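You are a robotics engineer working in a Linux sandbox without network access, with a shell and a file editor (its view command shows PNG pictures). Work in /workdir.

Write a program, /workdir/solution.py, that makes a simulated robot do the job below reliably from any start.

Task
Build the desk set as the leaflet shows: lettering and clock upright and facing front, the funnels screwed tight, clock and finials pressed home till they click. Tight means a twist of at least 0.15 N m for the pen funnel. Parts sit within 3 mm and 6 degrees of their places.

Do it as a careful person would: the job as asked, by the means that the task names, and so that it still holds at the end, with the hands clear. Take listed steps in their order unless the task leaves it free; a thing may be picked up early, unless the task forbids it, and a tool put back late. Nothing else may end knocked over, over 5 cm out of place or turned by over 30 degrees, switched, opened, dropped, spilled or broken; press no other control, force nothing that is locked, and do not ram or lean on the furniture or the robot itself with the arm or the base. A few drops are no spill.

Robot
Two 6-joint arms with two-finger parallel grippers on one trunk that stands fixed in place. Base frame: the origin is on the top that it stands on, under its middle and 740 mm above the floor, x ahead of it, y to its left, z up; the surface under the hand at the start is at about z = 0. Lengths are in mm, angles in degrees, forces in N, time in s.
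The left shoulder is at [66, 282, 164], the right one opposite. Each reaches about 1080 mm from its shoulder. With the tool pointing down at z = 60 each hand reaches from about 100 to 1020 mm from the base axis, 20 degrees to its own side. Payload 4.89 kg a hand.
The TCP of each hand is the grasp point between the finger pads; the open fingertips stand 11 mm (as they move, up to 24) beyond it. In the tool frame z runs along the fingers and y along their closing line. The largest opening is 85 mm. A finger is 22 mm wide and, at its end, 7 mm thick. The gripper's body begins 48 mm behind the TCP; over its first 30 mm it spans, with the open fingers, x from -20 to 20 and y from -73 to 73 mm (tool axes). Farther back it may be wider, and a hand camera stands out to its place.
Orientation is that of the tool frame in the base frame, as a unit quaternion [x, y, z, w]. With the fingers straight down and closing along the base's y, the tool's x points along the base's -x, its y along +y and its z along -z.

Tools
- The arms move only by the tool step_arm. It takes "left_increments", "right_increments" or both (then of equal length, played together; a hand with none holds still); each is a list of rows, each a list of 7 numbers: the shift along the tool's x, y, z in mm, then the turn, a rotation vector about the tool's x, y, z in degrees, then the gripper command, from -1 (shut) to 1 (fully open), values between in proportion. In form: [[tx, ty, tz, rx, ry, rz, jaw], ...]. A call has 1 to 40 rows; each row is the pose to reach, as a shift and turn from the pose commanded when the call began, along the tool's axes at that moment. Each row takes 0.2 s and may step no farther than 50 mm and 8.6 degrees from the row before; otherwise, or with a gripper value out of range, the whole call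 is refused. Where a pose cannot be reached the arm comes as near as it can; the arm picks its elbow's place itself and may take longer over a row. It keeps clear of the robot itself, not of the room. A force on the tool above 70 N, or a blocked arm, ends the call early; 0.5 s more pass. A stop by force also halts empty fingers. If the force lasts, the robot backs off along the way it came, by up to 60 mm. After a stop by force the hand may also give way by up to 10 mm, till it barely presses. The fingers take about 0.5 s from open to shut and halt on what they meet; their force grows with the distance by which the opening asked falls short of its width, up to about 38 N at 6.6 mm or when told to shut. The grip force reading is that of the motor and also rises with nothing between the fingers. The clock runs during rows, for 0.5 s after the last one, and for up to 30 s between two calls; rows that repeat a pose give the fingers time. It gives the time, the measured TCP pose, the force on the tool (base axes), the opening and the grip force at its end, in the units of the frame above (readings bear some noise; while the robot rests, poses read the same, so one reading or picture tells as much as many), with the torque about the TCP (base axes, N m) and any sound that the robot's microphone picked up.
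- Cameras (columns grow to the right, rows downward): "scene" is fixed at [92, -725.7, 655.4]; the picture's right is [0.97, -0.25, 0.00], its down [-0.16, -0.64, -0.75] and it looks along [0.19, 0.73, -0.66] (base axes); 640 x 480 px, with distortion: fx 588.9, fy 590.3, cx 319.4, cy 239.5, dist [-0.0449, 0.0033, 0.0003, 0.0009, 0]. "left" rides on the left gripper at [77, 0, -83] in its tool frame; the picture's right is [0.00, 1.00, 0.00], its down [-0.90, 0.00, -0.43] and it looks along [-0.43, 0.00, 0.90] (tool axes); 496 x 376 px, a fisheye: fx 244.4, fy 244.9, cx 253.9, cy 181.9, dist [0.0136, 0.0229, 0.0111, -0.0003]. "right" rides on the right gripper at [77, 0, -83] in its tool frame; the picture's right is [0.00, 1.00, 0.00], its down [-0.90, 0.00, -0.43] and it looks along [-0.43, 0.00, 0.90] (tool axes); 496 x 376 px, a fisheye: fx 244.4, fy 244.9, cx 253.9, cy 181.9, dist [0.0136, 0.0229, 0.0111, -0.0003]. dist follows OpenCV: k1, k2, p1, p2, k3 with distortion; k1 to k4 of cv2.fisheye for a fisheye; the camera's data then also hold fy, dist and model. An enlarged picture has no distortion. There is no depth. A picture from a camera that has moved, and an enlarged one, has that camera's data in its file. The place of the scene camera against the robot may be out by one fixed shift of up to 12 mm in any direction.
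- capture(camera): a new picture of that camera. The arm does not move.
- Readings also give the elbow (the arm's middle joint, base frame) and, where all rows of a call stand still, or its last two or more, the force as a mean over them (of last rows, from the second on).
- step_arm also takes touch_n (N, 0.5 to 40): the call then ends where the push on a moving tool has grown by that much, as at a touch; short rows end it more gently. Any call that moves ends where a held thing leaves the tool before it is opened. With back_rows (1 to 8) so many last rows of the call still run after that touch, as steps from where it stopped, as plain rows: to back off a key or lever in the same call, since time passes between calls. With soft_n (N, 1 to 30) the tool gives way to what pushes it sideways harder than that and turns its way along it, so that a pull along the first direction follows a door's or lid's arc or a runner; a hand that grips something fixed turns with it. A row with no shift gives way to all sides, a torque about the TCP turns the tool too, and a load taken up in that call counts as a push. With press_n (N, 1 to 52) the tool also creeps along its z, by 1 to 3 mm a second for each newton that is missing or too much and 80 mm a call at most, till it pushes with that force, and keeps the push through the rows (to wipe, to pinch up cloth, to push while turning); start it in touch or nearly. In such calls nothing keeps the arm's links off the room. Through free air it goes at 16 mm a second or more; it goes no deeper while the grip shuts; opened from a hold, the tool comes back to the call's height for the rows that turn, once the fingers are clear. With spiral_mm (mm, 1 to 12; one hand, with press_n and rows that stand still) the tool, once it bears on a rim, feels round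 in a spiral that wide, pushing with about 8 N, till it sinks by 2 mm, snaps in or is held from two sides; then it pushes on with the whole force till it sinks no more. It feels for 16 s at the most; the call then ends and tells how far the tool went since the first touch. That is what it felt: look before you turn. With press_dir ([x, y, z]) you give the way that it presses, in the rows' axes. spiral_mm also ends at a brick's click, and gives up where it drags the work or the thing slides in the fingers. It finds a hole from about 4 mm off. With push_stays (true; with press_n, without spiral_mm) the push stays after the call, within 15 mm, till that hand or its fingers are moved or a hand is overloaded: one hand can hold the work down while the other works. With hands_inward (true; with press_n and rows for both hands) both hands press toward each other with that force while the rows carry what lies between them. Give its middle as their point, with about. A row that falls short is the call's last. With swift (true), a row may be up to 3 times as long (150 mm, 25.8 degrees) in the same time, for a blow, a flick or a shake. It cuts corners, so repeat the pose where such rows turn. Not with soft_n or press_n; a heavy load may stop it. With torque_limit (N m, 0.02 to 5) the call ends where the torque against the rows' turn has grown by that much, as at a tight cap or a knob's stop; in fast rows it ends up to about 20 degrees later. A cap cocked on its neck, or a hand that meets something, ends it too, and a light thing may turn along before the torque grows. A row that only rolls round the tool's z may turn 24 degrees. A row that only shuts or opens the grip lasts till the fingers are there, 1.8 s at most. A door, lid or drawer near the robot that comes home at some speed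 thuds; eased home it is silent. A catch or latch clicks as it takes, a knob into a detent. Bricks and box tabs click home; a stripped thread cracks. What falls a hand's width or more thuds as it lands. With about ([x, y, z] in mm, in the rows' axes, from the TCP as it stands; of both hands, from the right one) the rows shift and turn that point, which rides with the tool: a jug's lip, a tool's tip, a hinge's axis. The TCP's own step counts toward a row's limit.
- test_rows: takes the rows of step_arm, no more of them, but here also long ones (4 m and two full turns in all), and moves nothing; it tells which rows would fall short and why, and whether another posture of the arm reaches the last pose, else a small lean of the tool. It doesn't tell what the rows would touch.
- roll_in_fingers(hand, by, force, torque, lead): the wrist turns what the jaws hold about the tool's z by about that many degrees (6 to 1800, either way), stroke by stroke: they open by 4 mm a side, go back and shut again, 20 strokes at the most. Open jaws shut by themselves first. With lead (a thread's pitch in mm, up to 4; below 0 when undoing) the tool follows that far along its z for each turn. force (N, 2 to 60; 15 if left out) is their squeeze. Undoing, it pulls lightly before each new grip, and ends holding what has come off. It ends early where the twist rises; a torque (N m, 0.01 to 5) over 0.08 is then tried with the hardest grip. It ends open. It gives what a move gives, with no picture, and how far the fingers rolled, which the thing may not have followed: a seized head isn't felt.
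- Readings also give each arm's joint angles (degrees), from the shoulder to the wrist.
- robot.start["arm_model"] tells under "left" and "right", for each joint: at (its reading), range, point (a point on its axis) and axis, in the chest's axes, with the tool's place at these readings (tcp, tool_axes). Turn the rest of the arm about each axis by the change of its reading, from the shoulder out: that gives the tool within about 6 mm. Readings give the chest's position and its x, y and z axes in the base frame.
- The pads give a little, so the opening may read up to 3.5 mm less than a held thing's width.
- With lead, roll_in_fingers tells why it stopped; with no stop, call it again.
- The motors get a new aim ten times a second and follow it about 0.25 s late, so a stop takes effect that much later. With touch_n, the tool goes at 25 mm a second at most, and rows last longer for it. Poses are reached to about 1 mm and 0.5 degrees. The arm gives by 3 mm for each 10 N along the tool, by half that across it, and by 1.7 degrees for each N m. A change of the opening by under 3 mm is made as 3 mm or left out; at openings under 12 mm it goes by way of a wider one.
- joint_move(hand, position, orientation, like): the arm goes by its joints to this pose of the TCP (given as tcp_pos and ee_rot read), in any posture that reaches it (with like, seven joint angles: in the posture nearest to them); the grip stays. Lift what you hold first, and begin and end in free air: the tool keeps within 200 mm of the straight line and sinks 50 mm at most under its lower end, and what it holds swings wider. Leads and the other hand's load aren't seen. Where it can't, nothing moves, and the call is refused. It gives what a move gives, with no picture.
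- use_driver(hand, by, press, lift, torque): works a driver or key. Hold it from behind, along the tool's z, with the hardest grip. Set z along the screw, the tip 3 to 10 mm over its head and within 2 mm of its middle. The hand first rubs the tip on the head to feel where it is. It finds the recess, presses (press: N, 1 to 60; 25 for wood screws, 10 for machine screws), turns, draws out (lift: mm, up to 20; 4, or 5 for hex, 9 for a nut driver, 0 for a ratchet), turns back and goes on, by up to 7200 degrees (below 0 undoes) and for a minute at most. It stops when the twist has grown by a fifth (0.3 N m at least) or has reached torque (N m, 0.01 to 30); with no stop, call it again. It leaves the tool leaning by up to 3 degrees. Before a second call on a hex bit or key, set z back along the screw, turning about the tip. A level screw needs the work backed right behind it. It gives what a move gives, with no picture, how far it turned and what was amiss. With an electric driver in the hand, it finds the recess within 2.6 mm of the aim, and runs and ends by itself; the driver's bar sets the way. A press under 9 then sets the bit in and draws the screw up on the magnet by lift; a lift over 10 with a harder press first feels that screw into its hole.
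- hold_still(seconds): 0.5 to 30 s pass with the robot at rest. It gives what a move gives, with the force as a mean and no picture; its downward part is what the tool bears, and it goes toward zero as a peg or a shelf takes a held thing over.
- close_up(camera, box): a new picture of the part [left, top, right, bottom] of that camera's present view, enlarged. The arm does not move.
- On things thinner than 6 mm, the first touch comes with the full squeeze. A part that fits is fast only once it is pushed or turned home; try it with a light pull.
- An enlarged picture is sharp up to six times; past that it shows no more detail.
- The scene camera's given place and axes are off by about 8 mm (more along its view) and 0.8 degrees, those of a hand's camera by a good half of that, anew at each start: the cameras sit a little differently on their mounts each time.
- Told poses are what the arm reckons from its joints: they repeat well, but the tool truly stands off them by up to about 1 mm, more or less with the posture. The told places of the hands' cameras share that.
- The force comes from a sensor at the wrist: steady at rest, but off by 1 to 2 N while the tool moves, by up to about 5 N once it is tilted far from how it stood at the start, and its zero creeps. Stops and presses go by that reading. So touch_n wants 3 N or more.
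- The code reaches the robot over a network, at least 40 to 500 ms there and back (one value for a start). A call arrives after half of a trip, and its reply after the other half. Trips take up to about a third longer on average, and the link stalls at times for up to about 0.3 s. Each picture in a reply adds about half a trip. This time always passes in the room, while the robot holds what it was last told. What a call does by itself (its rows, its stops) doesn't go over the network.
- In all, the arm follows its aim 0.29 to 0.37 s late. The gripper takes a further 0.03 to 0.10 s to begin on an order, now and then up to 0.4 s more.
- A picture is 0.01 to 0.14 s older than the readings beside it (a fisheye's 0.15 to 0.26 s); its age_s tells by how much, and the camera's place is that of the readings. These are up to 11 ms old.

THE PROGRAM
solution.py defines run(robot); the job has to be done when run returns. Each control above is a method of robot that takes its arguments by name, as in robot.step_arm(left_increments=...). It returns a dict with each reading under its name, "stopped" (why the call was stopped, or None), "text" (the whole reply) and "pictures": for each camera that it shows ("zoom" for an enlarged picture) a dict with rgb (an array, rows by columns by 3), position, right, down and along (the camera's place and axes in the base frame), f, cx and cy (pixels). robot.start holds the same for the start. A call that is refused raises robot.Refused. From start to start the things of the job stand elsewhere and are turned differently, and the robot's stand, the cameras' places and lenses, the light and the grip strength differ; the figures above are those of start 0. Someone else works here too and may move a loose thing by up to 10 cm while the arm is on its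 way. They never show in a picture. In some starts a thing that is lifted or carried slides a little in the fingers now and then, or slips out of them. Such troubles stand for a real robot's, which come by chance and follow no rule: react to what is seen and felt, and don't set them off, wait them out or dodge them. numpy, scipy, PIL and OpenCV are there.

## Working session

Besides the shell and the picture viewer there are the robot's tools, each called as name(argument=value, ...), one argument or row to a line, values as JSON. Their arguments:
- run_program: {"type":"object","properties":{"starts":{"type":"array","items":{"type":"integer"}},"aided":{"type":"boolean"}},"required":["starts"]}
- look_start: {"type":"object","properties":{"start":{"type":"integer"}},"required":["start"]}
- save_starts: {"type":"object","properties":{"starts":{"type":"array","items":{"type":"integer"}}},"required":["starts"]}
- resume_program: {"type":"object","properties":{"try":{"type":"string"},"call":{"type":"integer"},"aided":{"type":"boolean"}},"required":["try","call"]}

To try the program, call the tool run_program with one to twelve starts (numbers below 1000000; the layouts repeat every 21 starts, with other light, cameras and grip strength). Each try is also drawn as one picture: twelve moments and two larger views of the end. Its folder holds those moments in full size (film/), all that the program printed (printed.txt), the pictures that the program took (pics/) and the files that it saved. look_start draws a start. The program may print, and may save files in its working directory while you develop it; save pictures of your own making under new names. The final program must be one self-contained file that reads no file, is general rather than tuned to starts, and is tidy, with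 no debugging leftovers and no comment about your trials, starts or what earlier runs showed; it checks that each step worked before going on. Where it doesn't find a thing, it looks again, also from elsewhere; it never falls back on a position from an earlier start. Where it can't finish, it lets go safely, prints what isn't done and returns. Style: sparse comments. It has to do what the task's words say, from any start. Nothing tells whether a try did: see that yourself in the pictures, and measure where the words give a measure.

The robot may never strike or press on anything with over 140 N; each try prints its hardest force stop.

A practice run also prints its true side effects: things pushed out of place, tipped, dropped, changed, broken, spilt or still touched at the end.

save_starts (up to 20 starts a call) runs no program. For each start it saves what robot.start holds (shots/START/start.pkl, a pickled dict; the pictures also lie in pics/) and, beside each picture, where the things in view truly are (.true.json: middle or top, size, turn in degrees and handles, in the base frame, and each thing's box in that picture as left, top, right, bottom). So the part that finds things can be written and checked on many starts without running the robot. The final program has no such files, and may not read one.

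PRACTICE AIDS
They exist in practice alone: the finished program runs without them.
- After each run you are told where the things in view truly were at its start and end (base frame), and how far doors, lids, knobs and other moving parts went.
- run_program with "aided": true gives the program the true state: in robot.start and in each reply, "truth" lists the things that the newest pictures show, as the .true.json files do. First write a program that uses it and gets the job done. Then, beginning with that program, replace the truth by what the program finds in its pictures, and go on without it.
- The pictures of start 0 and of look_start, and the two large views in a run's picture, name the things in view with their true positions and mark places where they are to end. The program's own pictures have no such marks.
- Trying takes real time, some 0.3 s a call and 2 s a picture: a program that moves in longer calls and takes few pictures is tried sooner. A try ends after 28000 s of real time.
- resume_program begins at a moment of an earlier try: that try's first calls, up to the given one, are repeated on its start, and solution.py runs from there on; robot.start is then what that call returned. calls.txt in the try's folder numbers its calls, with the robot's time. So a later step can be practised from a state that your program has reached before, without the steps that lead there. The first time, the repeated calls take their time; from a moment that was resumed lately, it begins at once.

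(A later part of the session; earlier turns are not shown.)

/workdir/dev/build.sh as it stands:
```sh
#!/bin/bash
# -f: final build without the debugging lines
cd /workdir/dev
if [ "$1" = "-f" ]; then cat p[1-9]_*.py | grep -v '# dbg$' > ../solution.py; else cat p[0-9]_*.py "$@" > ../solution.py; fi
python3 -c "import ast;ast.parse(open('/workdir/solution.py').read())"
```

run_program(
  starts=[50,52,53,55,59,60,61,63,64,65,66,67],
)

```text
start 50: the program ran to its end; ended at 1427 s after 573 calls; force stops 0; side effects: none; picture: runs/050_start50/film.png
truly, at the start (base frame, mm): marble base middle [193.0, -59.0, 20.0], turned 86.0 degrees; brass rosette middle [381.0, -363.0, 14.0], turned -98.0 degrees; desk pen middle [388.0, 242.0, 81.0], turned -70.0 degrees; slotted pillar middle [247.0, 192.0, 51.0], turned -70.0 degrees; brass rosette middle [166.0, -310.0, 5.0], turned 95.0 degrees; desk pen middle [409.0, 191.0, 81.0], turned -70.0 degrees; slotted pillar middle [266.0, 139.0, 51.0], turned -160.0 degrees; engraved sign middle [327.0, 191.0, 41.0], turned -70.0 degrees; clock case middle [340.0, -104.0, 11.0], turned 19.0 degrees; pen funnel middle [423.0, -264.0, 42.0], turned -78.0 degrees; ball finial middle [286.0, -294.0, 25.0], turned -78.0 degrees; pen funnel middle [435.0, -319.0, 42.0], turned -78.0 degrees; ball finial middle [286.0, -364.0, 19.0], turned -155.0 degrees; clock insert middle [438.0, 31.0, 9.0], turned 10.0 degrees; desk set leaflet middle [604.0, -127.0, 133.0], turned -94.0 degrees; pen barrel middle [399.0, -519.0, 49.0], turned -90.0 degrees
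truly, at the end (base frame, mm): marble base middle [191.0, -59.0, 20.0], turned 86.0 degrees; brass rosette middle [179.0, 30.0, 27.0], turned -157.0 degrees; desk pen middle [179.0, 27.0, 122.0], turned -110.0 degrees; slotted pillar middle [228.0, -15.0, 39.0], turned -94.0 degrees; brass rosette middle [167.0, -146.0, 27.0], turned 90.0 degrees; desk pen middle [168.0, -147.0, 122.0], turned -124.0 degrees; slotted pillar middle [222.0, -108.0, 39.0], turned 87.0 degrees; engraved sign middle [225.0, -61.0, 43.0], turned 86.0 degrees; clock case middle [165.0, -58.0, 56.0], turned 86.0 degrees; pen funnel middle [167.0, -146.0, 61.0], turned -112.0 degrees; ball finial middle [222.0, -108.0, 75.0], turned -58.0 degrees; pen funnel middle [179.0, 30.0, 61.0], turned -47.0 degrees; ball finial middle [228.0, -15.0, 75.0], turned 97.0 degrees; clock insert middle [177.0, -59.0, 72.0], turned 86.0 degrees; pen barrel middle [279.0, -519.0, 49.0], turned -90.0 degrees; pen barrel middle [239.0, -519.0, 49.0], turned -90.0 degrees
 391 Trying again: the left hand finds no place to look from.
1427 The desk set is built.

start 52: the program ran to its end; ended at 1304 s after 497 calls; force stops 0; side effects: none; picture: runs/050_start52/film.png
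truly, at the start (base frame, mm): marble base middle [217.0, -59.0, 20.0], turned -98.0 degrees; brass rosette middle [328.0, -125.0, 5.0], turned 180.0 degrees; desk pen middle [403.0, 231.0, 81.0], turned -74.0 degrees; slotted pillar middle [258.0, 193.0, 51.0], turned -74.0 degrees; brass rosette middle [478.0, -356.0, 5.0], turned 166.0 degrees; desk pen middle [419.0, 179.0, 81.0], turned -74.0 degrees; slotted pillar middle [273.0, 139.0, 51.0], turned -164.0 degrees; engraved sign middle [338.0, 186.0, 41.0], turned -74.0 degrees; clock case middle [411.0, -191.0, 11.0], turned 80.0 degrees; pen funnel middle [362.0, -288.0, 42.0], turned -77.0 degrees; ball finial middle [205.0, -312.0, 20.0], turned 145.0 degrees; pen funnel middle [375.0, -342.0, 42.0], turned -77.0 degrees; ball finial middle [239.0, -375.0, 25.0], turned -77.0 degrees; clock insert middle [370.0, 16.0, 9.0], turned 96.0 degrees; desk set leaflet middle [616.0, -30.0, 133.0], turned -87.0 degrees; pen barrel middle [399.0, -519.0, 49.0], turned -90.0 degrees
truly, at the end (base frame, mm): marble base middle [215.0, -59.0, 20.0], turned -98.0 degrees; brass rosette middle [247.0, 26.0, 27.0], turned -159.0 degrees; desk pen middle [220.0, -149.0, 122.0], turned -130.0 degrees; slotted pillar middle [175.0, -100.0, 39.0], turned 81.0 degrees; brass rosette middle [220.0, -148.0, 27.0], turned 155.0 degrees; desk pen middle [246.0, 24.0, 122.0], turned -99.0 degrees; slotted pillar middle [189.0, -9.0, 39.0], turned -99.0 degrees; engraved sign middle [182.0, -54.0, 43.0], turned -98.0 degrees; clock case middle [241.0, -63.0, 56.0], turned -99.0 degrees; pen funnel middle [246.0, 25.0, 61.0], turned -63.0 degrees; ball finial middle [175.0, -100.0, 75.0], turned 35.0 degrees; pen funnel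 middle [220.0, -149.0, 61.0], turned -68.0 degrees; ball finial middle [189.0, -9.0, 75.0], turned -66.0 degrees; clock insert middle [230.0, -61.0, 72.0], turned -99.0 degrees; pen barrel middle [279.0, -519.0, 49.0], turned -90.0 degrees; pen barrel middle [319.0, -519.0, 49.0], turned -90.0 degrees
1304 The desk set is built.

start 53: the program ran to its end; ended at 1513 s after 536 calls; force stops 0; side effects: none; picture: runs/050_start53/film.png
truly, at the start (base frame, mm): marble base middle [179.0, -93.0, 20.0], turned -92.0 degrees; brass rosette middle [350.0, -393.0, 5.0], turned 143.0 degrees; desk pen middle [325.0, 189.0, 81.0], turned -92.0 degrees; slotted pillar middle [175.0, 196.0, 51.0], turned -92.0 degrees; brass rosette middle [413.0, -82.0, 5.0], turned 108.0 degrees; desk pen middle [325.0, 135.0, 81.0], turned -92.0 degrees; slotted pillar middle [173.0, 140.0, 51.0], turned 178.0 degrees; engraved sign middle [249.0, 166.0, 41.0], turned -92.0 degrees; clock case middle [315.0, -101.0, 11.0], turned -27.0 degrees; pen funnel middle [447.0, -248.0, 23.0], turned -80.0 degrees; ball finial middle [294.0, -259.0, 25.0], turned -91.0 degrees; pen funnel middle [433.0, -318.0, 42.0], turned -91.0 degrees; ball finial middle [293.0, -315.0, 25.0], turned -91.0 degrees; clock insert middle [398.0, 17.0, 9.0], turned 108.0 degrees; desk set leaflet middle [561.0, 55.0, 133.0], turned -91.0 degrees; pen barrel middle [399.0, -519.0, 49.0], turned -90.0 degrees
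truly, at the end (base frame, mm): marble base middle [179.0, -93.0, 20.0], turned -92.0 degrees; brass rosette middle [194.0, -182.0, 27.0], turned 142.0 degrees; desk pen middle [194.0, -182.0, 122.0], turned -136.0 degrees; slotted pillar middle [144.0, -138.0, 39.0], turned 88.0 degrees; brass rosette middle [200.0, -6.0, 27.0], turned 131.0 degrees; desk pen middle [201.0, -7.0, 122.0], turned -123.0 degrees; slotted pillar middle [147.0, -46.0, 39.0], turned -91.0 degrees; engraved sign middle [145.0, -92.0, 43.0], turned -92.0 degrees; clock case middle [205.0, -94.0, 56.0], turned -92.0 degrees; pen funnel middle [194.0, -181.0, 61.0], turned 25.0 degrees; ball finial middle [147.0, -46.0, 75.0], turned -92.0 degrees; pen funnel middle [200.0, -6.0, 61.0], turned -68.0 degrees; ball finial middle [144.0, -138.0, 75.0], turned -99.0 degrees; clock insert middle [193.0, -94.0, 72.0], turned -92.0 degrees; pen barrel middle [279.0, -519.0, 49.0], turned -90.0 degrees; pen barrel middle [319.0, -519.0, 49.0], turned -90.0 degrees
 296 Trying again: the clock is not where it was.
1192 Trying again: the funnel slid in the fingers.
1513 The desk set is built.

start 55: the program ran to its end; ended at 1439 s after 599 calls; force stops 0; side effects: none; picture: runs/050_start55/film.png
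truly, at the start (base frame, mm): marble base middle [260.0, -30.0, 20.0], turned -83.0 degrees; brass rosette middle [255.0, -340.0, 5.0], turned 123.0 degrees; desk pen middle [399.0, 255.0, 81.0], turned -82.0 degrees; slotted pillar middle [250.0, 236.0, 51.0], turned -82.0 degrees; brass rosette middle [358.0, -353.0, 5.0], turned -122.0 degrees; desk pen middle [408.0, 202.0, 81.0], turned -82.0 degrees; slotted pillar middle [258.0, 180.0, 51.0], turned -172.0 degrees; engraved sign middle [328.0, 219.0, 41.0], turned -82.0 degrees; clock case middle [403.0, 30.0, 11.0], turned -21.0 degrees; pen funnel middle [418.0, -213.0, 19.0], turned -46.0 degrees; ball finial middle [234.0, -205.0, 25.0], turned -90.0 degrees; pen funnel middle [390.0, -256.0, 23.0], turned 155.0 degrees; ball finial middle [247.0, -241.0, 19.0], turned -111.0 degrees; clock insert middle [81.0, 121.0, 9.0], turned -32.0 degrees; desk set leaflet middle [625.0, -50.0, 133.0], turned -89.0 degrees; desk set rack middle [328.0, 219.0, 18.0], turned -82.0 degrees
truly, at the end (base frame, mm): marble base middle [260.0, -30.0, 20.0], turned -83.0 degrees; brass rosette middle [268.0, 58.0, 27.0], turned 155.0 degrees; desk pen middle [287.0, -114.0, 122.0], turned -128.0 degrees; slotted pillar middle [232.0, -80.0, 39.0], turned 98.0 degrees; brass rosette middle [288.0, -116.0, 27.0], turned -111.0 degrees; desk pen middle [269.0, 58.0, 122.0], turned -112.0 degrees; slotted pillar middle [221.0, 11.0, 39.0], turned -84.0 degrees; engraved sign middle [226.0, -35.0, 43.0], turned -83.0 degrees; clock case middle [286.0, -28.0, 56.0], turned -83.0 degrees; pen funnel middle [288.0, -116.0, 61.0], turned 172.0 degrees; ball finial middle [221.0, 11.0, 75.0], turned -87.0 degrees; pen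 funnel middle [267.0, 59.0, 61.0], turned 58.0 degrees; ball finial middle [232.0, -80.0, 75.0], turned -48.0 degrees; clock insert middle [274.0, -29.0, 72.0], turned -83.0 degrees; pen barrel middle [279.0, -469.0, 49.0], turned -90.0 degrees; pen barrel middle [319.0, -469.0, 49.0], turned -90.0 degrees
 141 Trying again: the clock case is not where it was.
 284 Trying again: a finger met something at the clock case.
1438 The desk set is built.

start 59: the program ran to its end; ended at 1308 s after 556 calls; force stops 0; side effects: none; picture: runs/050_start59/film.png
truly, at the start (base frame, mm): marble base middle [275.0, -120.0, 20.0], turned -90.0 degrees; brass rosette middle [149.0, -41.0, 5.0], turned -52.0 degrees; desk pen middle [402.0, 136.0, 81.0], turned -105.0 degrees; slotted pillar middle [258.0, 176.0, 51.0], turned -105.0 degrees; brass rosette middle [405.0, -99.0, 5.0], turned 163.0 degrees; desk pen middle [390.0, 83.0, 81.0], turned -105.0 degrees; slotted pillar middle [244.0, 122.0, 51.0], turned 165.0 degrees; engraved sign middle [323.0, 130.0, 41.0], turned -105.0 degrees; clock case middle [413.0, -207.0, 11.0], turned -178.0 degrees; pen funnel middle [438.0, -307.0, 42.0], turned -86.0 degrees; ball finial middle [286.0, -315.0, 20.0], turned 40.0 degrees; pen funnel middle [442.0, -363.0, 42.0], turned -86.0 degrees; ball finial middle [292.0, -388.0, 19.0], turned -99.0 degrees; clock insert middle [123.0, 38.0, 9.0], turned 114.0 degrees; desk set leaflet middle [611.0, -98.0, 133.0], turned -86.0 degrees; pen barrel middle [399.0, -569.0, 49.0], turned -90.0 degrees
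truly, at the end (base frame, mm): marble base middle [273.0, -120.0, 20.0], turned -90.0 degrees; brass rosette middle [291.0, -32.0, 27.0], turned -69.0 degrees; desk pen middle [290.0, -210.0, 122.0], turned -135.0 degrees; slotted pillar middle [239.0, -166.0, 39.0], turned 89.0 degrees; brass rosette middle [291.0, -209.0, 27.0], turned 147.0 degrees; desk pen middle [293.0, -34.0, 122.0], turned -121.0 degrees; slotted pillar middle [240.0, -74.0, 39.0], turned -91.0 degrees; engraved sign middle [239.0, -121.0, 43.0], turned -90.0 degrees; clock case middle [300.0, -120.0, 56.0], turned -91.0 degrees; pen funnel middle [292.0, -33.0, 61.0], turned -65.0 degrees; ball finial middle [240.0, -74.0, 75.0], turned 110.0 degrees; pen funnel middle [291.0, -209.0, 61.0], turned -97.0 degrees; ball finial middle [239.0, -166.0, 75.0], turned -31.0 degrees; clock insert middle [288.0, -120.0, 72.0], turned -91.0 degrees; trim board middle [370.0, -340.0, 11.0], turned -86.0 degrees; pen barrel middle [279.0, -569.0, 49.0], turned -90.0 degrees
1296 The finial looks askew, but can no longer be moved.
1308 The desk set is built.

start 60: the program ran to its end; ended at 1195 s after 468 calls; force stops 0; side effects: none; picture: runs/050_start60/film.png
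truly, at the start (base frame, mm): marble base middle [183.0, -174.0, 20.0], turned 9.0 degrees; brass rosette middle [135.0, -290.0, 5.0], turned -134.0 degrees; desk pen middle [431.0, 106.0, 81.0], turned -103.0 degrees; slotted pillar middle [285.0, 141.0, 51.0], turned -103.0 degrees; brass rosette middle [377.0, -470.0, 5.0], turned 142.0 degrees; desk pen middle [421.0, 53.0, 81.0], turned -103.0 degrees; slotted pillar middle [272.0, 87.0, 51.0], turned 167.0 degrees; engraved sign middle [352.0, 97.0, 41.0], turned -103.0 degrees; clock case middle [404.0, -63.0, 11.0], turned -164.0 degrees; pen funnel middle [384.0, -307.0, 42.0], turned -90.0 degrees; ball finial middle [244.0, -307.0, 25.0], turned -90.0 degrees; pen funnel middle [384.0, -363.0, 42.0], turned -90.0 degrees; ball finial middle [244.0, -363.0, 25.0], turned -90.0 degrees; clock insert middle [250.0, -37.0, 9.0], turned 32.0 degrees; desk set leaflet middle [594.0, -50.0, 133.0], turned -93.0 degrees; desk set rack middle [352.0, 97.0, 18.0], turned -103.0 degrees
truly, at the end (base frame, mm): marble base middle [184.0, -174.0, 20.0], turned 8.0 degrees; brass rosette middle [94.0, -169.0, 27.0], turned -148.0 degrees; desk pen middle [266.0, -146.0, 122.0], turned -142.0 degrees; slotted pillar middle [234.0, -202.0, 39.0], turned -171.0 degrees; brass rosette middle [269.0, -144.0, 27.0], turned -88.0 degrees; desk pen middle [94.0, -170.0, 122.0], turned -142.0 degrees; slotted pillar middle [143.0, -215.0, 39.0], turned 8.0 degrees; engraved sign middle [189.0, -208.0, 43.0], turned 8.0 degrees; clock case middle [180.0, -148.0, 56.0], turned 8.0 degrees; pen funnel middle [94.0, -169.0, 61.0], turned -139.0 degrees; ball finial middle [143.0, -215.0, 75.0], turned -103.0 degrees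; pen funnel middle [268.0, -144.0, 61.0], turned -84.0 degrees; ball finial middle [234.0, -202.0, 75.0], turned -90.0 degrees; clock insert middle [182.0, -160.0, 72.0], turned 8.0 degrees; trim board middle [314.0, -335.0, 11.0], turned -90.0 degrees; pen barrel middle [279.0, -569.0, 49.0], turned -90.0 degrees
1195 The desk set is built.

start 61: the program ran to its end; ended at 1271 s after 480 calls; force stops 0; side effects: none; picture: runs/050_start61/film.png
truly, at the start (base frame, mm): marble base middle [190.0, -119.0, 20.0], turned 9.0 degrees; brass rosette middle [412.0, -445.0, 5.0], turned 137.0 degrees; desk pen middle [316.0, 68.0, 81.0], turned -128.0 degrees; slotted pillar middle [199.0, 162.0, 51.0], turned -128.0 degrees; brass rosette middle [410.0, -367.0, 5.0], turned 9.0 degrees; desk pen middle [284.0, 24.0, 81.0], turned -128.0 degrees; slotted pillar middle [164.0, 118.0, 51.0], turned 142.0 degrees; engraved sign middle [241.0, 94.0, 41.0], turned -128.0 degrees; clock case middle [404.0, -175.0, 11.0], turned -179.0 degrees; pen funnel middle [343.0, -266.0, 42.0], turned -88.0 degrees; ball finial middle [203.0, -271.0, 25.0], turned -88.0 degrees; pen funnel middle [345.0, -322.0, 42.0], turned -88.0 degrees; ball finial middle [199.0, -315.0, 19.0], turned 58.0 degrees; clock insert middle [414.0, -60.0, 9.0], turned 114.0 degrees; pen barrel middle [399.0, -569.0, 49.0], turned -90.0 degrees; pen barrel middle [359.0, -569.0, 49.0], turned -90.0 degrees
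truly, at the end (base frame, mm): marble base middle [189.0, -118.0, 20.0], turned 9.0 degrees; brass rosette middle [100.0, -114.0, 27.0], turned -135.0 degrees; desk pen middle [275.0, -87.0, 122.0], turned -141.0 degrees; slotted pillar middle [240.0, -145.0, 39.0], turned -171.0 degrees; brass rosette middle [274.0, -86.0, 27.0], turned 66.0 degrees; desk pen middle [100.0, -116.0, 122.0], turned -156.0 degrees; slotted pillar middle [149.0, -159.0, 39.0], turned 9.0 degrees; engraved sign middle [195.0, -152.0, 43.0], turned 9.0 degrees; clock case middle [186.0, -93.0, 56.0], turned 9.0 degrees; pen funnel middle [100.0, -114.0, 61.0], turned -140.0 degrees; ball finial middle [149.0, -159.0, 75.0], turned -74.0 degrees; pen funnel middle [273.0, -87.0, 61.0], turned -109.0 degrees; ball finial middle [240.0, -145.0, 75.0], turned 18.0 degrees; clock insert middle [187.0, -104.0, 72.0], turned 9.0 degrees; trim board middle [278.0, -291.0, 11.0], turned -89.0 degrees; pen barrel middle [279.0, -569.0, 49.0], turned -90.0 degrees
1270 The desk set is built.

start 63: the program ran to its end; ended at 1467 s after 510 calls; force stops 0; side effects: none; picture: runs/050_start63/film.png
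truly, at the start (base frame, mm): marble base middle [215.0, 11.0, 20.0], turned 1.0 degrees; brass rosette middle [448.0, -266.0, 5.0], turned -15.0 degrees; desk pen middle [431.0, 262.0, 81.0], turned -81.0 degrees; slotted pillar middle [283.0, 240.0, 51.0], turned -81.0 degrees; brass rosette middle [289.0, -327.0, 5.0], turned 51.0 degrees; desk pen middle [441.0, 208.0, 81.0], turned -81.0 degrees; slotted pillar middle [291.0, 185.0, 51.0], turned -171.0 degrees; engraved sign middle [361.0, 224.0, 41.0], turned -81.0 degrees; clock case middle [413.0, -100.0, 11.0], turned 152.0 degrees; pen funnel middle [252.0, -132.0, 23.0], turned 67.0 degrees; ball finial middle [143.0, -198.0, 25.0], turned -65.0 degrees; pen funnel middle [293.0, -189.0, 42.0], turned -65.0 degrees; ball finial middle [167.0, -248.0, 25.0], turned -65.0 degrees; clock insert middle [382.0, 77.0, 9.0], turned 121.0 degrees; desk set leaflet middle [599.0, -136.0, 133.0], turned -90.0 degrees; desk set rack middle [361.0, 224.0, 18.0], turned -81.0 degrees
truly, at the end (base frame, mm): marble base middle [214.0, 11.0, 20.0], turned 0.0 degrees; brass rosette middle [126.0, 29.0, 27.0], turned -28.0 degrees; desk pen middle [301.0, 28.0, 122.0], turned -120.0 degrees; slotted pillar middle [261.0, -23.0, 39.0], turned -180.0 degrees; brass rosette middle [302.0, 30.0, 27.0], turned 68.0 degrees; desk pen middle [124.0, 28.0, 122.0], turned -135.0 degrees; slotted pillar middle [169.0, -23.0, 39.0], turned 0.0 degrees; engraved sign middle [214.0, -23.0, 43.0], turned 0.0 degrees; clock case middle [214.0, 38.0, 56.0], turned 0.0 degrees; pen funnel middle [302.0, 30.0, 61.0], turned -142.0 degrees; ball finial middle [169.0, -23.0, 75.0], turned -51.0 degrees; pen funnel middle [126.0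, 29.0, 61.0], turned -98.0 degrees; ball finial middle [261.0, -23.0, 75.0], turned -51.0 degrees; clock insert middle [214.0, 26.0, 72.0], turned 0.0 degrees; pen barrel middle [279.0, -469.0, 49.0], turned -90.0 degrees; pen barrel middle [319.0, -469.0, 49.0], turned -90.0 degrees
1467 The desk set is built.

start 64: the program ran to its end; ended at 1492 s after 511 calls; force stops 0; side effects: none; picture: runs/050_start64/film.png
truly, at the start (base frame, mm): marble base middle [275.0, -20.0, 20.0], turned -90.0 degrees; brass rosette middle [448.0, -300.0, 5.0], turned 87.0 degrees; desk pen middle [366.0, 233.0, 81.0], turned -100.0 degrees; slotted pillar middle [218.0, 260.0, 51.0], turned -100.0 degrees; brass rosette middle [361.0, -372.0, 5.0], turned -64.0 degrees; desk pen middle [358.0, 179.0, 81.0], turned -100.0 degrees; slotted pillar middle [209.0, 205.0, 51.0], turned 170.0 degrees; engraved sign middle [287.0, 220.0, 41.0], turned -100.0 degrees; clock case middle [424.0, -19.0, 11.0], turned -155.0 degrees; pen funnel middle [361.0, -192.0, 42.0], turned -83.0 degrees; ball finial middle [222.0, -208.0, 25.0], turned -83.0 degrees; pen funnel middle [358.0, -261.0, 23.0], turned -3.0 degrees; ball finial middle [209.0, -261.0, 19.0], turned -100.0 degrees; clock insert middle [115.0, 2.0, 9.0], turned -124.0 degrees; desk set leaflet middle [589.0, -64.0, 133.0], turned -89.0 degrees; desk set rack middle [287.0, 220.0, 18.0], turned -100.0 degrees
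truly, at the end (base frame, mm): marble base middle [274.0, -20.0, 20.0], turned -90.0 degrees; brass rosette middle [291.0, 68.0, 27.0], turned 135.0 degrees; desk pen middle [289.0, -109.0, 122.0], turned -135.0 degrees; slotted pillar middle [239.0, -67.0, 39.0], turned 90.0 degrees; brass rosette middle [291.0, -109.0, 27.0], turned -55.0 degrees; desk pen middle [293.0, 66.0, 122.0], turned -121.0 degrees; slotted pillar middle [239.0, 25.0, 39.0], turned -90.0 degrees; engraved sign middle [239.0, -21.0, 43.0], turned -90.0 degrees; clock case middle [299.0, -21.0, 56.0], turned -90.0 degrees; pen funnel middle [292.0, 68.0, 61.0], turned -76.0 degrees; ball finial middle [239.0, 25.0, 75.0], turned -83.0 degrees; pen funnel middle [291.0, -108.0, 61.0], turned -176.0 degrees; ball finial middle [239.0, -67.0, 75.0], turned -42.0 degrees; clock insert middle [288.0, -21.0, 72.0], turned -90.0 degrees; pen barrel middle [279.0, -469.0, 49.0], turned -90.0 degrees; pen barrel middle [319.0, -469.0, 49.0], turned -90.0 degrees
 682 Trying again: the finial does not go in.
1492 The desk set is built.

start 65: the program ran to its end; ended at 1361 s after 530 calls; force stops 0; side effects: none; picture: runs/050_start65/film.png
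truly, at the start (base frame, mm): marble base middle [195.0, -114.0, 20.0], turned -172.0 degrees; brass rosette middle [185.0, -295.0, 5.0], turned 91.0 degrees; desk pen middle [320.0, 114.0, 81.0], turned -101.0 degrees; slotted pillar middle [172.0, 143.0, 51.0], turned -101.0 degrees; brass rosette middle [474.0, -328.0, 5.0], turned 110.0 degrees; desk pen middle [312.0, 60.0, 81.0], turned -101.0 degrees; slotted pillar middle [162.0, 88.0, 51.0], turned 169.0 degrees; engraved sign middle [241.0, 102.0, 41.0], turned -101.0 degrees; clock case middle [406.0, -58.0, 11.0], turned -40.0 degrees; pen funnel middle [399.0, -233.0, 42.0], turned -83.0 degrees; ball finial middle [250.0, -232.0, 20.0], turned 22.0 degrees; pen funnel middle [405.0, -289.0, 42.0], turned -83.0 degrees; ball finial middle [266.0, -305.0, 25.0], turned -83.0 degrees; clock insert middle [401.0, 88.0, 9.0], turned -78.0 degrees; desk set leaflet middle [597.0, 18.0, 133.0], turned -88.0 degrees; pen barrel middle [399.0, -519.0, 49.0], turned -90.0 degrees
truly, at the end (base frame, mm): marble base middle [194.0, -114.0, 20.0], turned -173.0 degrees; brass rosette middle [283.0, -121.0, 27.0], turned 112.0 degrees; desk pen middle [109.0, -145.0, 122.0], turned -143.0 degrees; slotted pillar middle [144.0, -87.0, 39.0], turned 8.0 degrees; brass rosette middle [109.0, -144.0, 27.0], turned 91.0 degrees; desk pen middle [285.0, -122.0, 122.0], turned -113.0 degrees; slotted pillar middle [235.0, -75.0, 39.0], turned -171.0 degrees; engraved sign middle [189.0, -81.0, 43.0], turned -172.0 degrees; clock case middle [198.0, -140.0, 56.0], turned -173.0 degrees; pen funnel middle [284.0, -121.0, 61.0], turned -83.0 degrees; ball finial middle [144.0, -87.0, 75.0], turned 73.0 degrees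; pen funnel middle [109.0, -144.0, 61.0], turned -122.0 degrees; ball finial middle [235.0, -75.0, 75.0], turned -68.0 degrees; clock insert middle [196.0, -128.0, 72.0], turned -173.0 degrees; pen barrel middle [279.0, -519.0, 49.0], turned -90.0 degrees; pen barrel middle [319.0, -519.0, 49.0], turned -90.0 degrees
 443 Trying again: the pillar did not come with the fingers.
 660 Trying again: the finial did not come with the fingers.
1361 The desk set is built.

start 66: the program ran to its end; ended at 1265 s after 517 calls; force stops 0; side effects: none; picture: runs/050_start66/film.png
truly, at the start (base frame, mm): marble base middle [135.0, -31.0, 20.0], turned 86.0 degrees; brass rosette middle [448.0, -121.0, 5.0], turned 38.0 degrees; desk pen middle [350.0, 237.0, 81.0], turned -98.0 degrees; slotted pillar middle [202.0, 260.0, 51.0], turned -98.0 degrees; brass rosette middle [265.0, -367.0, 5.0], turned 14.0 degrees; desk pen middle [344.0, 183.0, 81.0], turned -98.0 degrees; slotted pillar middle [194.0, 204.0, 51.0], turned 172.0 degrees; engraved sign middle [272.0, 222.0, 41.0], turned -98.0 degrees; clock case middle [271.0, 67.0, 11.0], turned 5.0 degrees; pen funnel middle [384.0, -207.0, 42.0], turned -90.0 degrees; ball finial middle [259.0, -210.0, 19.0], turned 22.0 degrees; pen funnel middle [384.0, -263.0, 42.0], turned -90.0 degrees; ball finial middle [244.0, -263.0, 25.0], turned -90.0 degrees; clock insert middle [386.0, 68.0, 9.0], turned 61.0 degrees; desk set leaflet middle [614.0, 36.0, 133.0], turned -93.0 degrees; pen barrel middle [399.0, -469.0, 49.0], turned -90.0 degrees
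truly, at the end (base frame, mm): marble base middle [134.0, -31.0, 20.0], turned 86.0 degrees; brass rosette middle [110.0, -118.0, 27.0], turned 8.0 degrees; desk pen middle [122.0, 57.0, 122.0], turned -153.0 degrees; slotted pillar middle [171.0, 13.0, 39.0], turned -94.0 degrees; brass rosette middle [122.0, 57.0, 27.0], turned 15.0 degrees; desk pen middle [109.0, -119.0, 122.0], turned -155.0 degrees; slotted pillar middle [165.0, -79.0, 39.0], turned 86.0 degrees; engraved sign middle [168.0, -34.0, 43.0], turned 87.0 degrees; clock case middle [108.0, -30.0, 56.0], turned 87.0 degrees; pen funnel middle [110.0, -118.0, 61.0], turned -134.0 degrees; ball finial middle [171.0, 13.0, 75.0], turned 140.0 degrees; pen funnel middle [122.0, 58.0, 61.0], turned -49.0 degrees; ball finial middle [165.0, -79.0, 75.0], turned -87.0 degrees; clock insert middle [120.0, -30.0, 72.0], turned 87.0 degrees; pen barrel middle [279.0, -469.0, 49.0], turned -90.0 degrees; pen barrel middle [239.0, -469.0, 49.0], turned -90.0 degrees
1265 The desk set is built.

start 67: the program ran to its end; ended at 1230 s after 486 calls; force stops 0; side effects: none; picture: runs/050_start67/film.png
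truly, at the start (base frame, mm): marble base middle [243.0, -14.0, 20.0], turned -128.0 degrees; brass rosette middle [71.0, -213.0, 5.0], turned 20.0 degrees; desk pen middle [371.0, 260.0, 81.0], turned -80.0 degrees; slotted pillar middle [223.0, 237.0, 51.0], turned -80.0 degrees; brass rosette middle [477.0, -343.0, 5.0], turned 139.0 degrees; desk pen middle [382.0, 207.0, 81.0], turned -80.0 degrees; slotted pillar middle [232.0, 181.0, 51.0], turned -170.0 degrees; engraved sign middle [301.0, 222.0, 41.0], turned -80.0 degrees; clock case middle [431.0, -72.0, 11.0], turned 176.0 degrees; pen funnel middle [377.0, -190.0, 42.0], turned -88.0 degrees; ball finial middle [237.0, -195.0, 25.0], turned -88.0 degrees; pen funnel middle [361.0, -234.0, 23.0], turned 49.0 degrees; ball finial middle [239.0, -251.0, 25.0], turned -88.0 degrees; clock insert middle [447.0, 35.0, 9.0], turned -77.0 degrees; desk set leaflet middle [596.0, -33.0, 133.0], turned -90.0 degrees; trim board middle [308.0, -220.0, 11.0], turned -88.0 degrees
truly, at the end (base frame, mm): marble base middle [242.0, -14.0, 20.0], turned -128.0 degrees; brass rosette middle [311.0, 44.0, 27.0], turned 61.0 degrees; desk pen middle [204.0, -97.0, 122.0], turned -128.0 degrees; slotted pillar middle [187.0, -30.0, 39.0], turned 53.0 degrees; brass rosette middle [203.0, -95.0, 27.0], turned -173.0 degrees; desk pen middle [310.0, 43.0, 122.0], turned -114.0 degrees; slotted pillar middle [244.0, 43.0, 39.0], turned -128.0 degrees; engraved sign middle [216.0, 6.0, 43.0], turned -128.0 degrees; clock case middle [263.0, -30.0, 56.0], turned -127.0 degrees; pen funnel middle [310.0, 44.0, 61.0], turned -95.0 degrees; ball finial middle [244.0, 43.0, 75.0], turned -69.0 degrees; pen funnel middle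 [203.0, -95.0, 61.0], turned -138.0 degrees; ball finial middle [187.0, -30.0, 75.0], turned -72.0 degrees; clock insert middle [254.0, -23.0, 72.0], turned -127.0 degrees; pen barrel middle [279.0, -469.0, 49.0], turned -90.0 degrees; pen barrel middle [319.0, -469.0, 49.0], turned -90.0 degrees
1230 The desk set is built.
```

```bash
cd /workdir; echo == 59; awk '$1+0>=1275' runs/050_start59/log.txt | cut -c1-150; echo == 50; awk '$1+0>=340 && $1+0<=440' runs/050_start50/log.txt | cut -c1-190; echo == 55; awk '$1+0>=255 && $1+0<=320' runs/050_start55/log.txt | cut -c1-190; echo == 64;  awk '$1+0>=655 && $1+0<=705' runs/050_start64/log.txt | cut -c1-170
```

```text
== 59
1276   base [ 0.84  0.02 -0.33 -0.    0.    0.08] share 0.87
1282   base [-1.89  0.1  -0.38  0.    0.02 -0.17] share 0.92
1282   verify finial [-1.09 -2.56 -7.29 -3.63  1.93 -0.07] share 0.67 cover 0.66
1286   base [ 1.07 -0.11  0.09  0.    0.01  0.04] share 0.71
1286   verify finial [-0.33 -0.64 -2.89 -0.71  0.14 -0.04] share 0.95 cover 0.79
1290   base [ 0.37 -1.01  0.47  0.    0.    0.01] share 0.75
1290   verify finial [ 0.72 -1.52 -2.44  0.51  0.03 -0.25] share 1.00 cover 0.44
1296   base [-1.55  0.58 -0.24  0.   -0.    0.01] share 0.99
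1296   verify finial [-0.51 -2.86 -0.86 -1.18 -2.    0.11] share 0.96 cover 0.47
1296 The finial looks askew, but can no longer be moved.
1296   verify finial [-1.    1.2  -1.01 -1.21 -0.87  0.18] share 0.75 cover 0.71
1296   verify rosette [ 0.1   0.06 -0.42 -0.12  0.12 -0.01] share 0.25 cover None
1301   base [ 1.26 -1.08  0.57 -0.    0.01 -0.01] share 1.00
1301   verify rosette [-0.43 -0.11  0.05 -0.03  0.1  -0.5 ] share 0.95 cover 0.84
1301   verify rosette [ 0.39  0.93  4.79 -0.89  1.38 -0.01] share 0.83 cover None
1304   base [-0.32  0.42  0.38 -0.01 -0.    0.13] share 0.94
1304   verify rosette [0.83 0.29 0.78 1.13 0.04 0.21] share 0.92 cover 0.79
1304   verify funnel [-0.03 -0.04 -0.38 -1.26 -0.73 -0.08] share 0.79 cover 0.21
1304   verify funnel [ 0.36 -0.22 -0.29 -1.28  1.    0.25] share 0.88 cover 0.29
1304   verify pen [ 0.33  0.16 -0.24 -0.4   1.35  0.01] share 0.84 cover 0.38
1304   verify pen [-0.11 -0.29 -0.65  0.65  1.49 -0.03] share 0.92 cover 0.23
1308 The desk set is built.
== 50
 344   base [ 0.02  0.07 -0.18 -0.    0.   -0.01] share 0.94
 344   verify cased clock [-0.16 -0.13 -0.78 -0.41 -0.16  0.19] share 0.76 cover 0.53
 344 ckpt 149 pillar
 362   examined pillar left [np.float64(0.89)] [-0.09  0.01 -0.12]
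 362   marks [1.02 0.17 0.88 3.99]
 362   at [265.33 138.99  50.82] axis [-0.01  0.03  1.  ] yaw -160.2 False
 362 pillar left tilt 0 to place
 369   pre-grasp [ 0.08 -1.75 -0.26 -1.88 -0.01 -0.21]
 374   feel  left 0.45 off [ 0.08  0.17 -0.45  0.12  0.01  0.17] F [ 0.4 -0.2  0.5] snap
 376   width 13.9 27.7 F [-0.4  0.   0.9]
 378 ckpt 163 held pillar
 385     reply heard thud
 391 Trying again: the left hand finds no place to look from.
 431   base [ 0.59 -0.19 -0.15 -0.01  0.   -0.04] share 0.75
 431   verify cased clock [-0.19 -0.2  -0.74 -0.14 -0.12  0.18] share 0.75 cover 0.73
 431 found [('base', 192, -60, 19), ('rack', 326, 191, 18), ('sign', 326, 191, 41), ('pillar', 246, 192, 51), ('pen', 387, 242, 81), ('pen', 408, 191, 81), ('board', 360, -307, 6), ("neighbo
 431 ckpt 197 pillar
== 55
 265   examined clock case left [0.98] [ 0.9  -1.04 -1.81]
 265   marks [-2.26  0.    3.    0.  ]
 265   at [388.   -52.67  10.02] axis [ 0.35  0.94 -0.01] yaw -20.6 True
 265 clock case left tilt 55 to [416. -56.   0.]
 277   pre-grasp [-0.08 -0.29 -0.53  0.21  0.02  0.1 ]
 282     reply the left forearm leant on something, up to 82 N 
 282   feel stopped in row 9 ( left 17.49 off [-11.13   6.9  -17.52  -1.31  -0.08   0.46] F [ 0.9 -0.8 -0.6] 
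 284 Trying again: a finger met something at the clock case.
 284 ckpt 135 clock case
 299   examined clock case right [0.98] [-0.6   1.51 -0.  ]
 299   marks [ 4.2   0.   -2.19  0.  ]
 299   at [387.17 -51.64  10.55] axis [ 0.36  0.93 -0.  ] yaw -20.9 True
 299 clock case right tilt 45 to [416. -56.   0.]
 305   pre-grasp [-0.31  0.05 -0.62  0.02  0.02  0.01]
 309   feel  left 0.66 off [-0.09 -0.41 -0.66 -0.27  0.05 -0.16] F [0.6 0.4 0.2] 
 311   width 56.1 37.3 F [0.5 0.2 0.3]
 313 ckpt 148 held clock case
== 64
 655   above [ 0.26 -0.38 -0.54  0.33  0.24  0.02] push 0.2
 657   above [-0.83  0.53  0.06 -0.2  -0.27  0.02] push 0.3
 660   slid None False short 5.94 [-0.3   0.28 -5.94 -0.23 -0.5   0.02] F [ 0.3  0.  10.9] 
 663   slid None False short 5.94 [-0.08  0.32 -5.94 -0.23 -0.5   0.02] F [ 0.2 -0.2  8.6] 
 680     reply the left tool went since the first touch [2.2, -0.2, 0.0]
 680   slid None True short 6.04 [ 2.03  0.48 -6.05  0.13 -0.43  0.59] F [-0.3  0.4  8.5] 
 682 Trying again: the finial does not go in.
 684 ckpt 266 finial
 684 ckpt 266 held finial
 687   base [-0.52  0.48 -0.37  0.   -0.    0.31] share 1.00
 687   host [ 0.01  0.    0.11  0.16  0.16 -0.18] share 0.59
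 689   load [-0.11  0.02 -0.27 -0.01  0.02  0.  ] shares [1.  0.9 8. ] 16.1
 689   base [ 0.3  -0.44 -0.2   0.01 -0.01 -0.29] share 0.68
 689   host [0.04 0.13 0.   0.26 0.14 0.01] share 0.74
 693   above [ 0.33  0.27 -1.04  0.08  0.17  0.15] push 0.6
 694   above [ 0.24  0.3   0.86  0.04 -0.17 -0.09] push 0.8
 697   slid None False short 1.54 [ 0.69  0.07 -1.55 -0.06 -0.04 -0.09] F [1.2 0.2 8.3] 
 700     reply heard snap
 700   press None [ 1.19  0.36  1.75  0.08  0.17 -0.2 ] [ 0.6  3.  21.7] snap
 705   verify finial [ 0.05 -0.14  0.98 -0.   -0.41 -0.2 ] share 1.00 cover 0.82
 705 ckpt 278 finial
```

```bash
cd /workdir; grep -H "leant\|leaned\|struck" runs/*/log.txt runs/*/printed.txt | cut -c1-170; echo; cat runs/04[3-9]*/log.txt runs/05*/log.txt | grep "  reply " | sed 's/^ *[0-9]* *reply //; s/[-0-9.]\+/N/g' | cut -c1-70 | sort | uniq -c | sort -rn | head -20; awk '$2>=262 && $2<=290' runs/050_start55/calls.txt; ls runs/050_start55/film; cat dev/ck.py dev/resume.sh
```

```text
runs/039_start37/log.txt: 359     reply the left wrist leant on something, up to 53 N 
runs/039_start37/log.txt: 368     reply the left wrist leant on something, up to 11 N 
runs/039_start37/log.txt: 378     reply the left wrist leant on something, up to 55 N 
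runs/039_start37/log.txt: 388     reply the left wrist leant on something, up to 13 N 
runs/050_start55/log.txt: 282     reply the left forearm leant on something, up to 82 N 
runs/030_start0/printed.txt:  48     reply the left forearm leant on something, up to 53 N 
runs/030_start0/printed.txt:  52     reply the left forearm leant on something, up to 48 N 
runs/030_start0/printed.txt:  58     reply the left wrist leant on something, up to 45 N 
runs/030_start0/printed.txt:  59     reply the left wrist leant on something, up to 63 N 
runs/030_start0/printed.txt:  62     reply the left wrist leant on something, up to 11 N 
runs/030_start0/printed.txt:  66     reply the left wrist leant on something, up to 18 N 
runs/030_start0/printed.txt:  67     reply the left wrist leant on something, up to 67 N 

    188 heard snap
    172 strokes N
    172 fingers rolled N
     24 the right tool went since the first touch [N, N, N]
     18 left hand out of reach, approached as far as the arm can row N (row N:
     10 the left tool went since the first touch [N, N, N]
      4 heard thud
      2 right hand out of reach, approached as far as the arm can row N (row N
      1 the left forearm leant on something, up to N N 
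      1 heard thud, thud
125 263.4 s step_arm
126 263.6 s close_up
127 265.3 s step_arm
128 265.4 s close_up
129 272.0 s step_arm
130 276.8 s step_arm
131 276.9 s close_up
132 277.2 s test_rows
133 278.5 s step_arm
134 282.1 s step_arm
135 283.7 s step_arm
136 289.5 s step_arm
00_0s.png
01_36s.png
02_74s.png
03_155s.png
04_223s.png
05_344s.png
06_440s.png
07_610s.png
08_754s.png
09_1053s.png
10_1256s.png
11_1439s.png
from why import *
import pickle,glob
def cell_at(run,call):
    d=pickle.load(open(sorted(glob.glob(f'/workdir/runs/{run}*'),key=len)[0]+'/x.pkl','rb'))
    k=[k for k in d if k.startswith(f'ckpt {call} ')][0]
    S.RESUME=d[k]
    from fake import Fake
    c=Cell(Fake(0,S)); steps=places(); S.restore(c,steps); S.RESUME=None
    return c,steps
#!/bin/bash
# resume.sh RUN CALL [experiment file]: builds solution.py with that checkpoint's state
cd /workdir; dev/build.sh $3 $4
python3 - "$1" "$2" <<'PY'
import sys,pickle,glob,base64,zlib
D=pickle.load(open(glob.glob(f'/workdir/runs/{sys.argv[1]}*')[0]+'/x.pkl','rb'))
k=[k for k in D if k.startswith(f'ckpt {sys.argv[2]} ')][-1]
open('/workdir/solution.py','a').write(f"\nimport zlib  # dbg\nRESUME = pickle.loads(zlib.decompress(base64.b64decode({base64.b64encode(zlib.compress(pickle.dumps(D[k])))!r})))  # dbg\n")
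print(k)
PY
```

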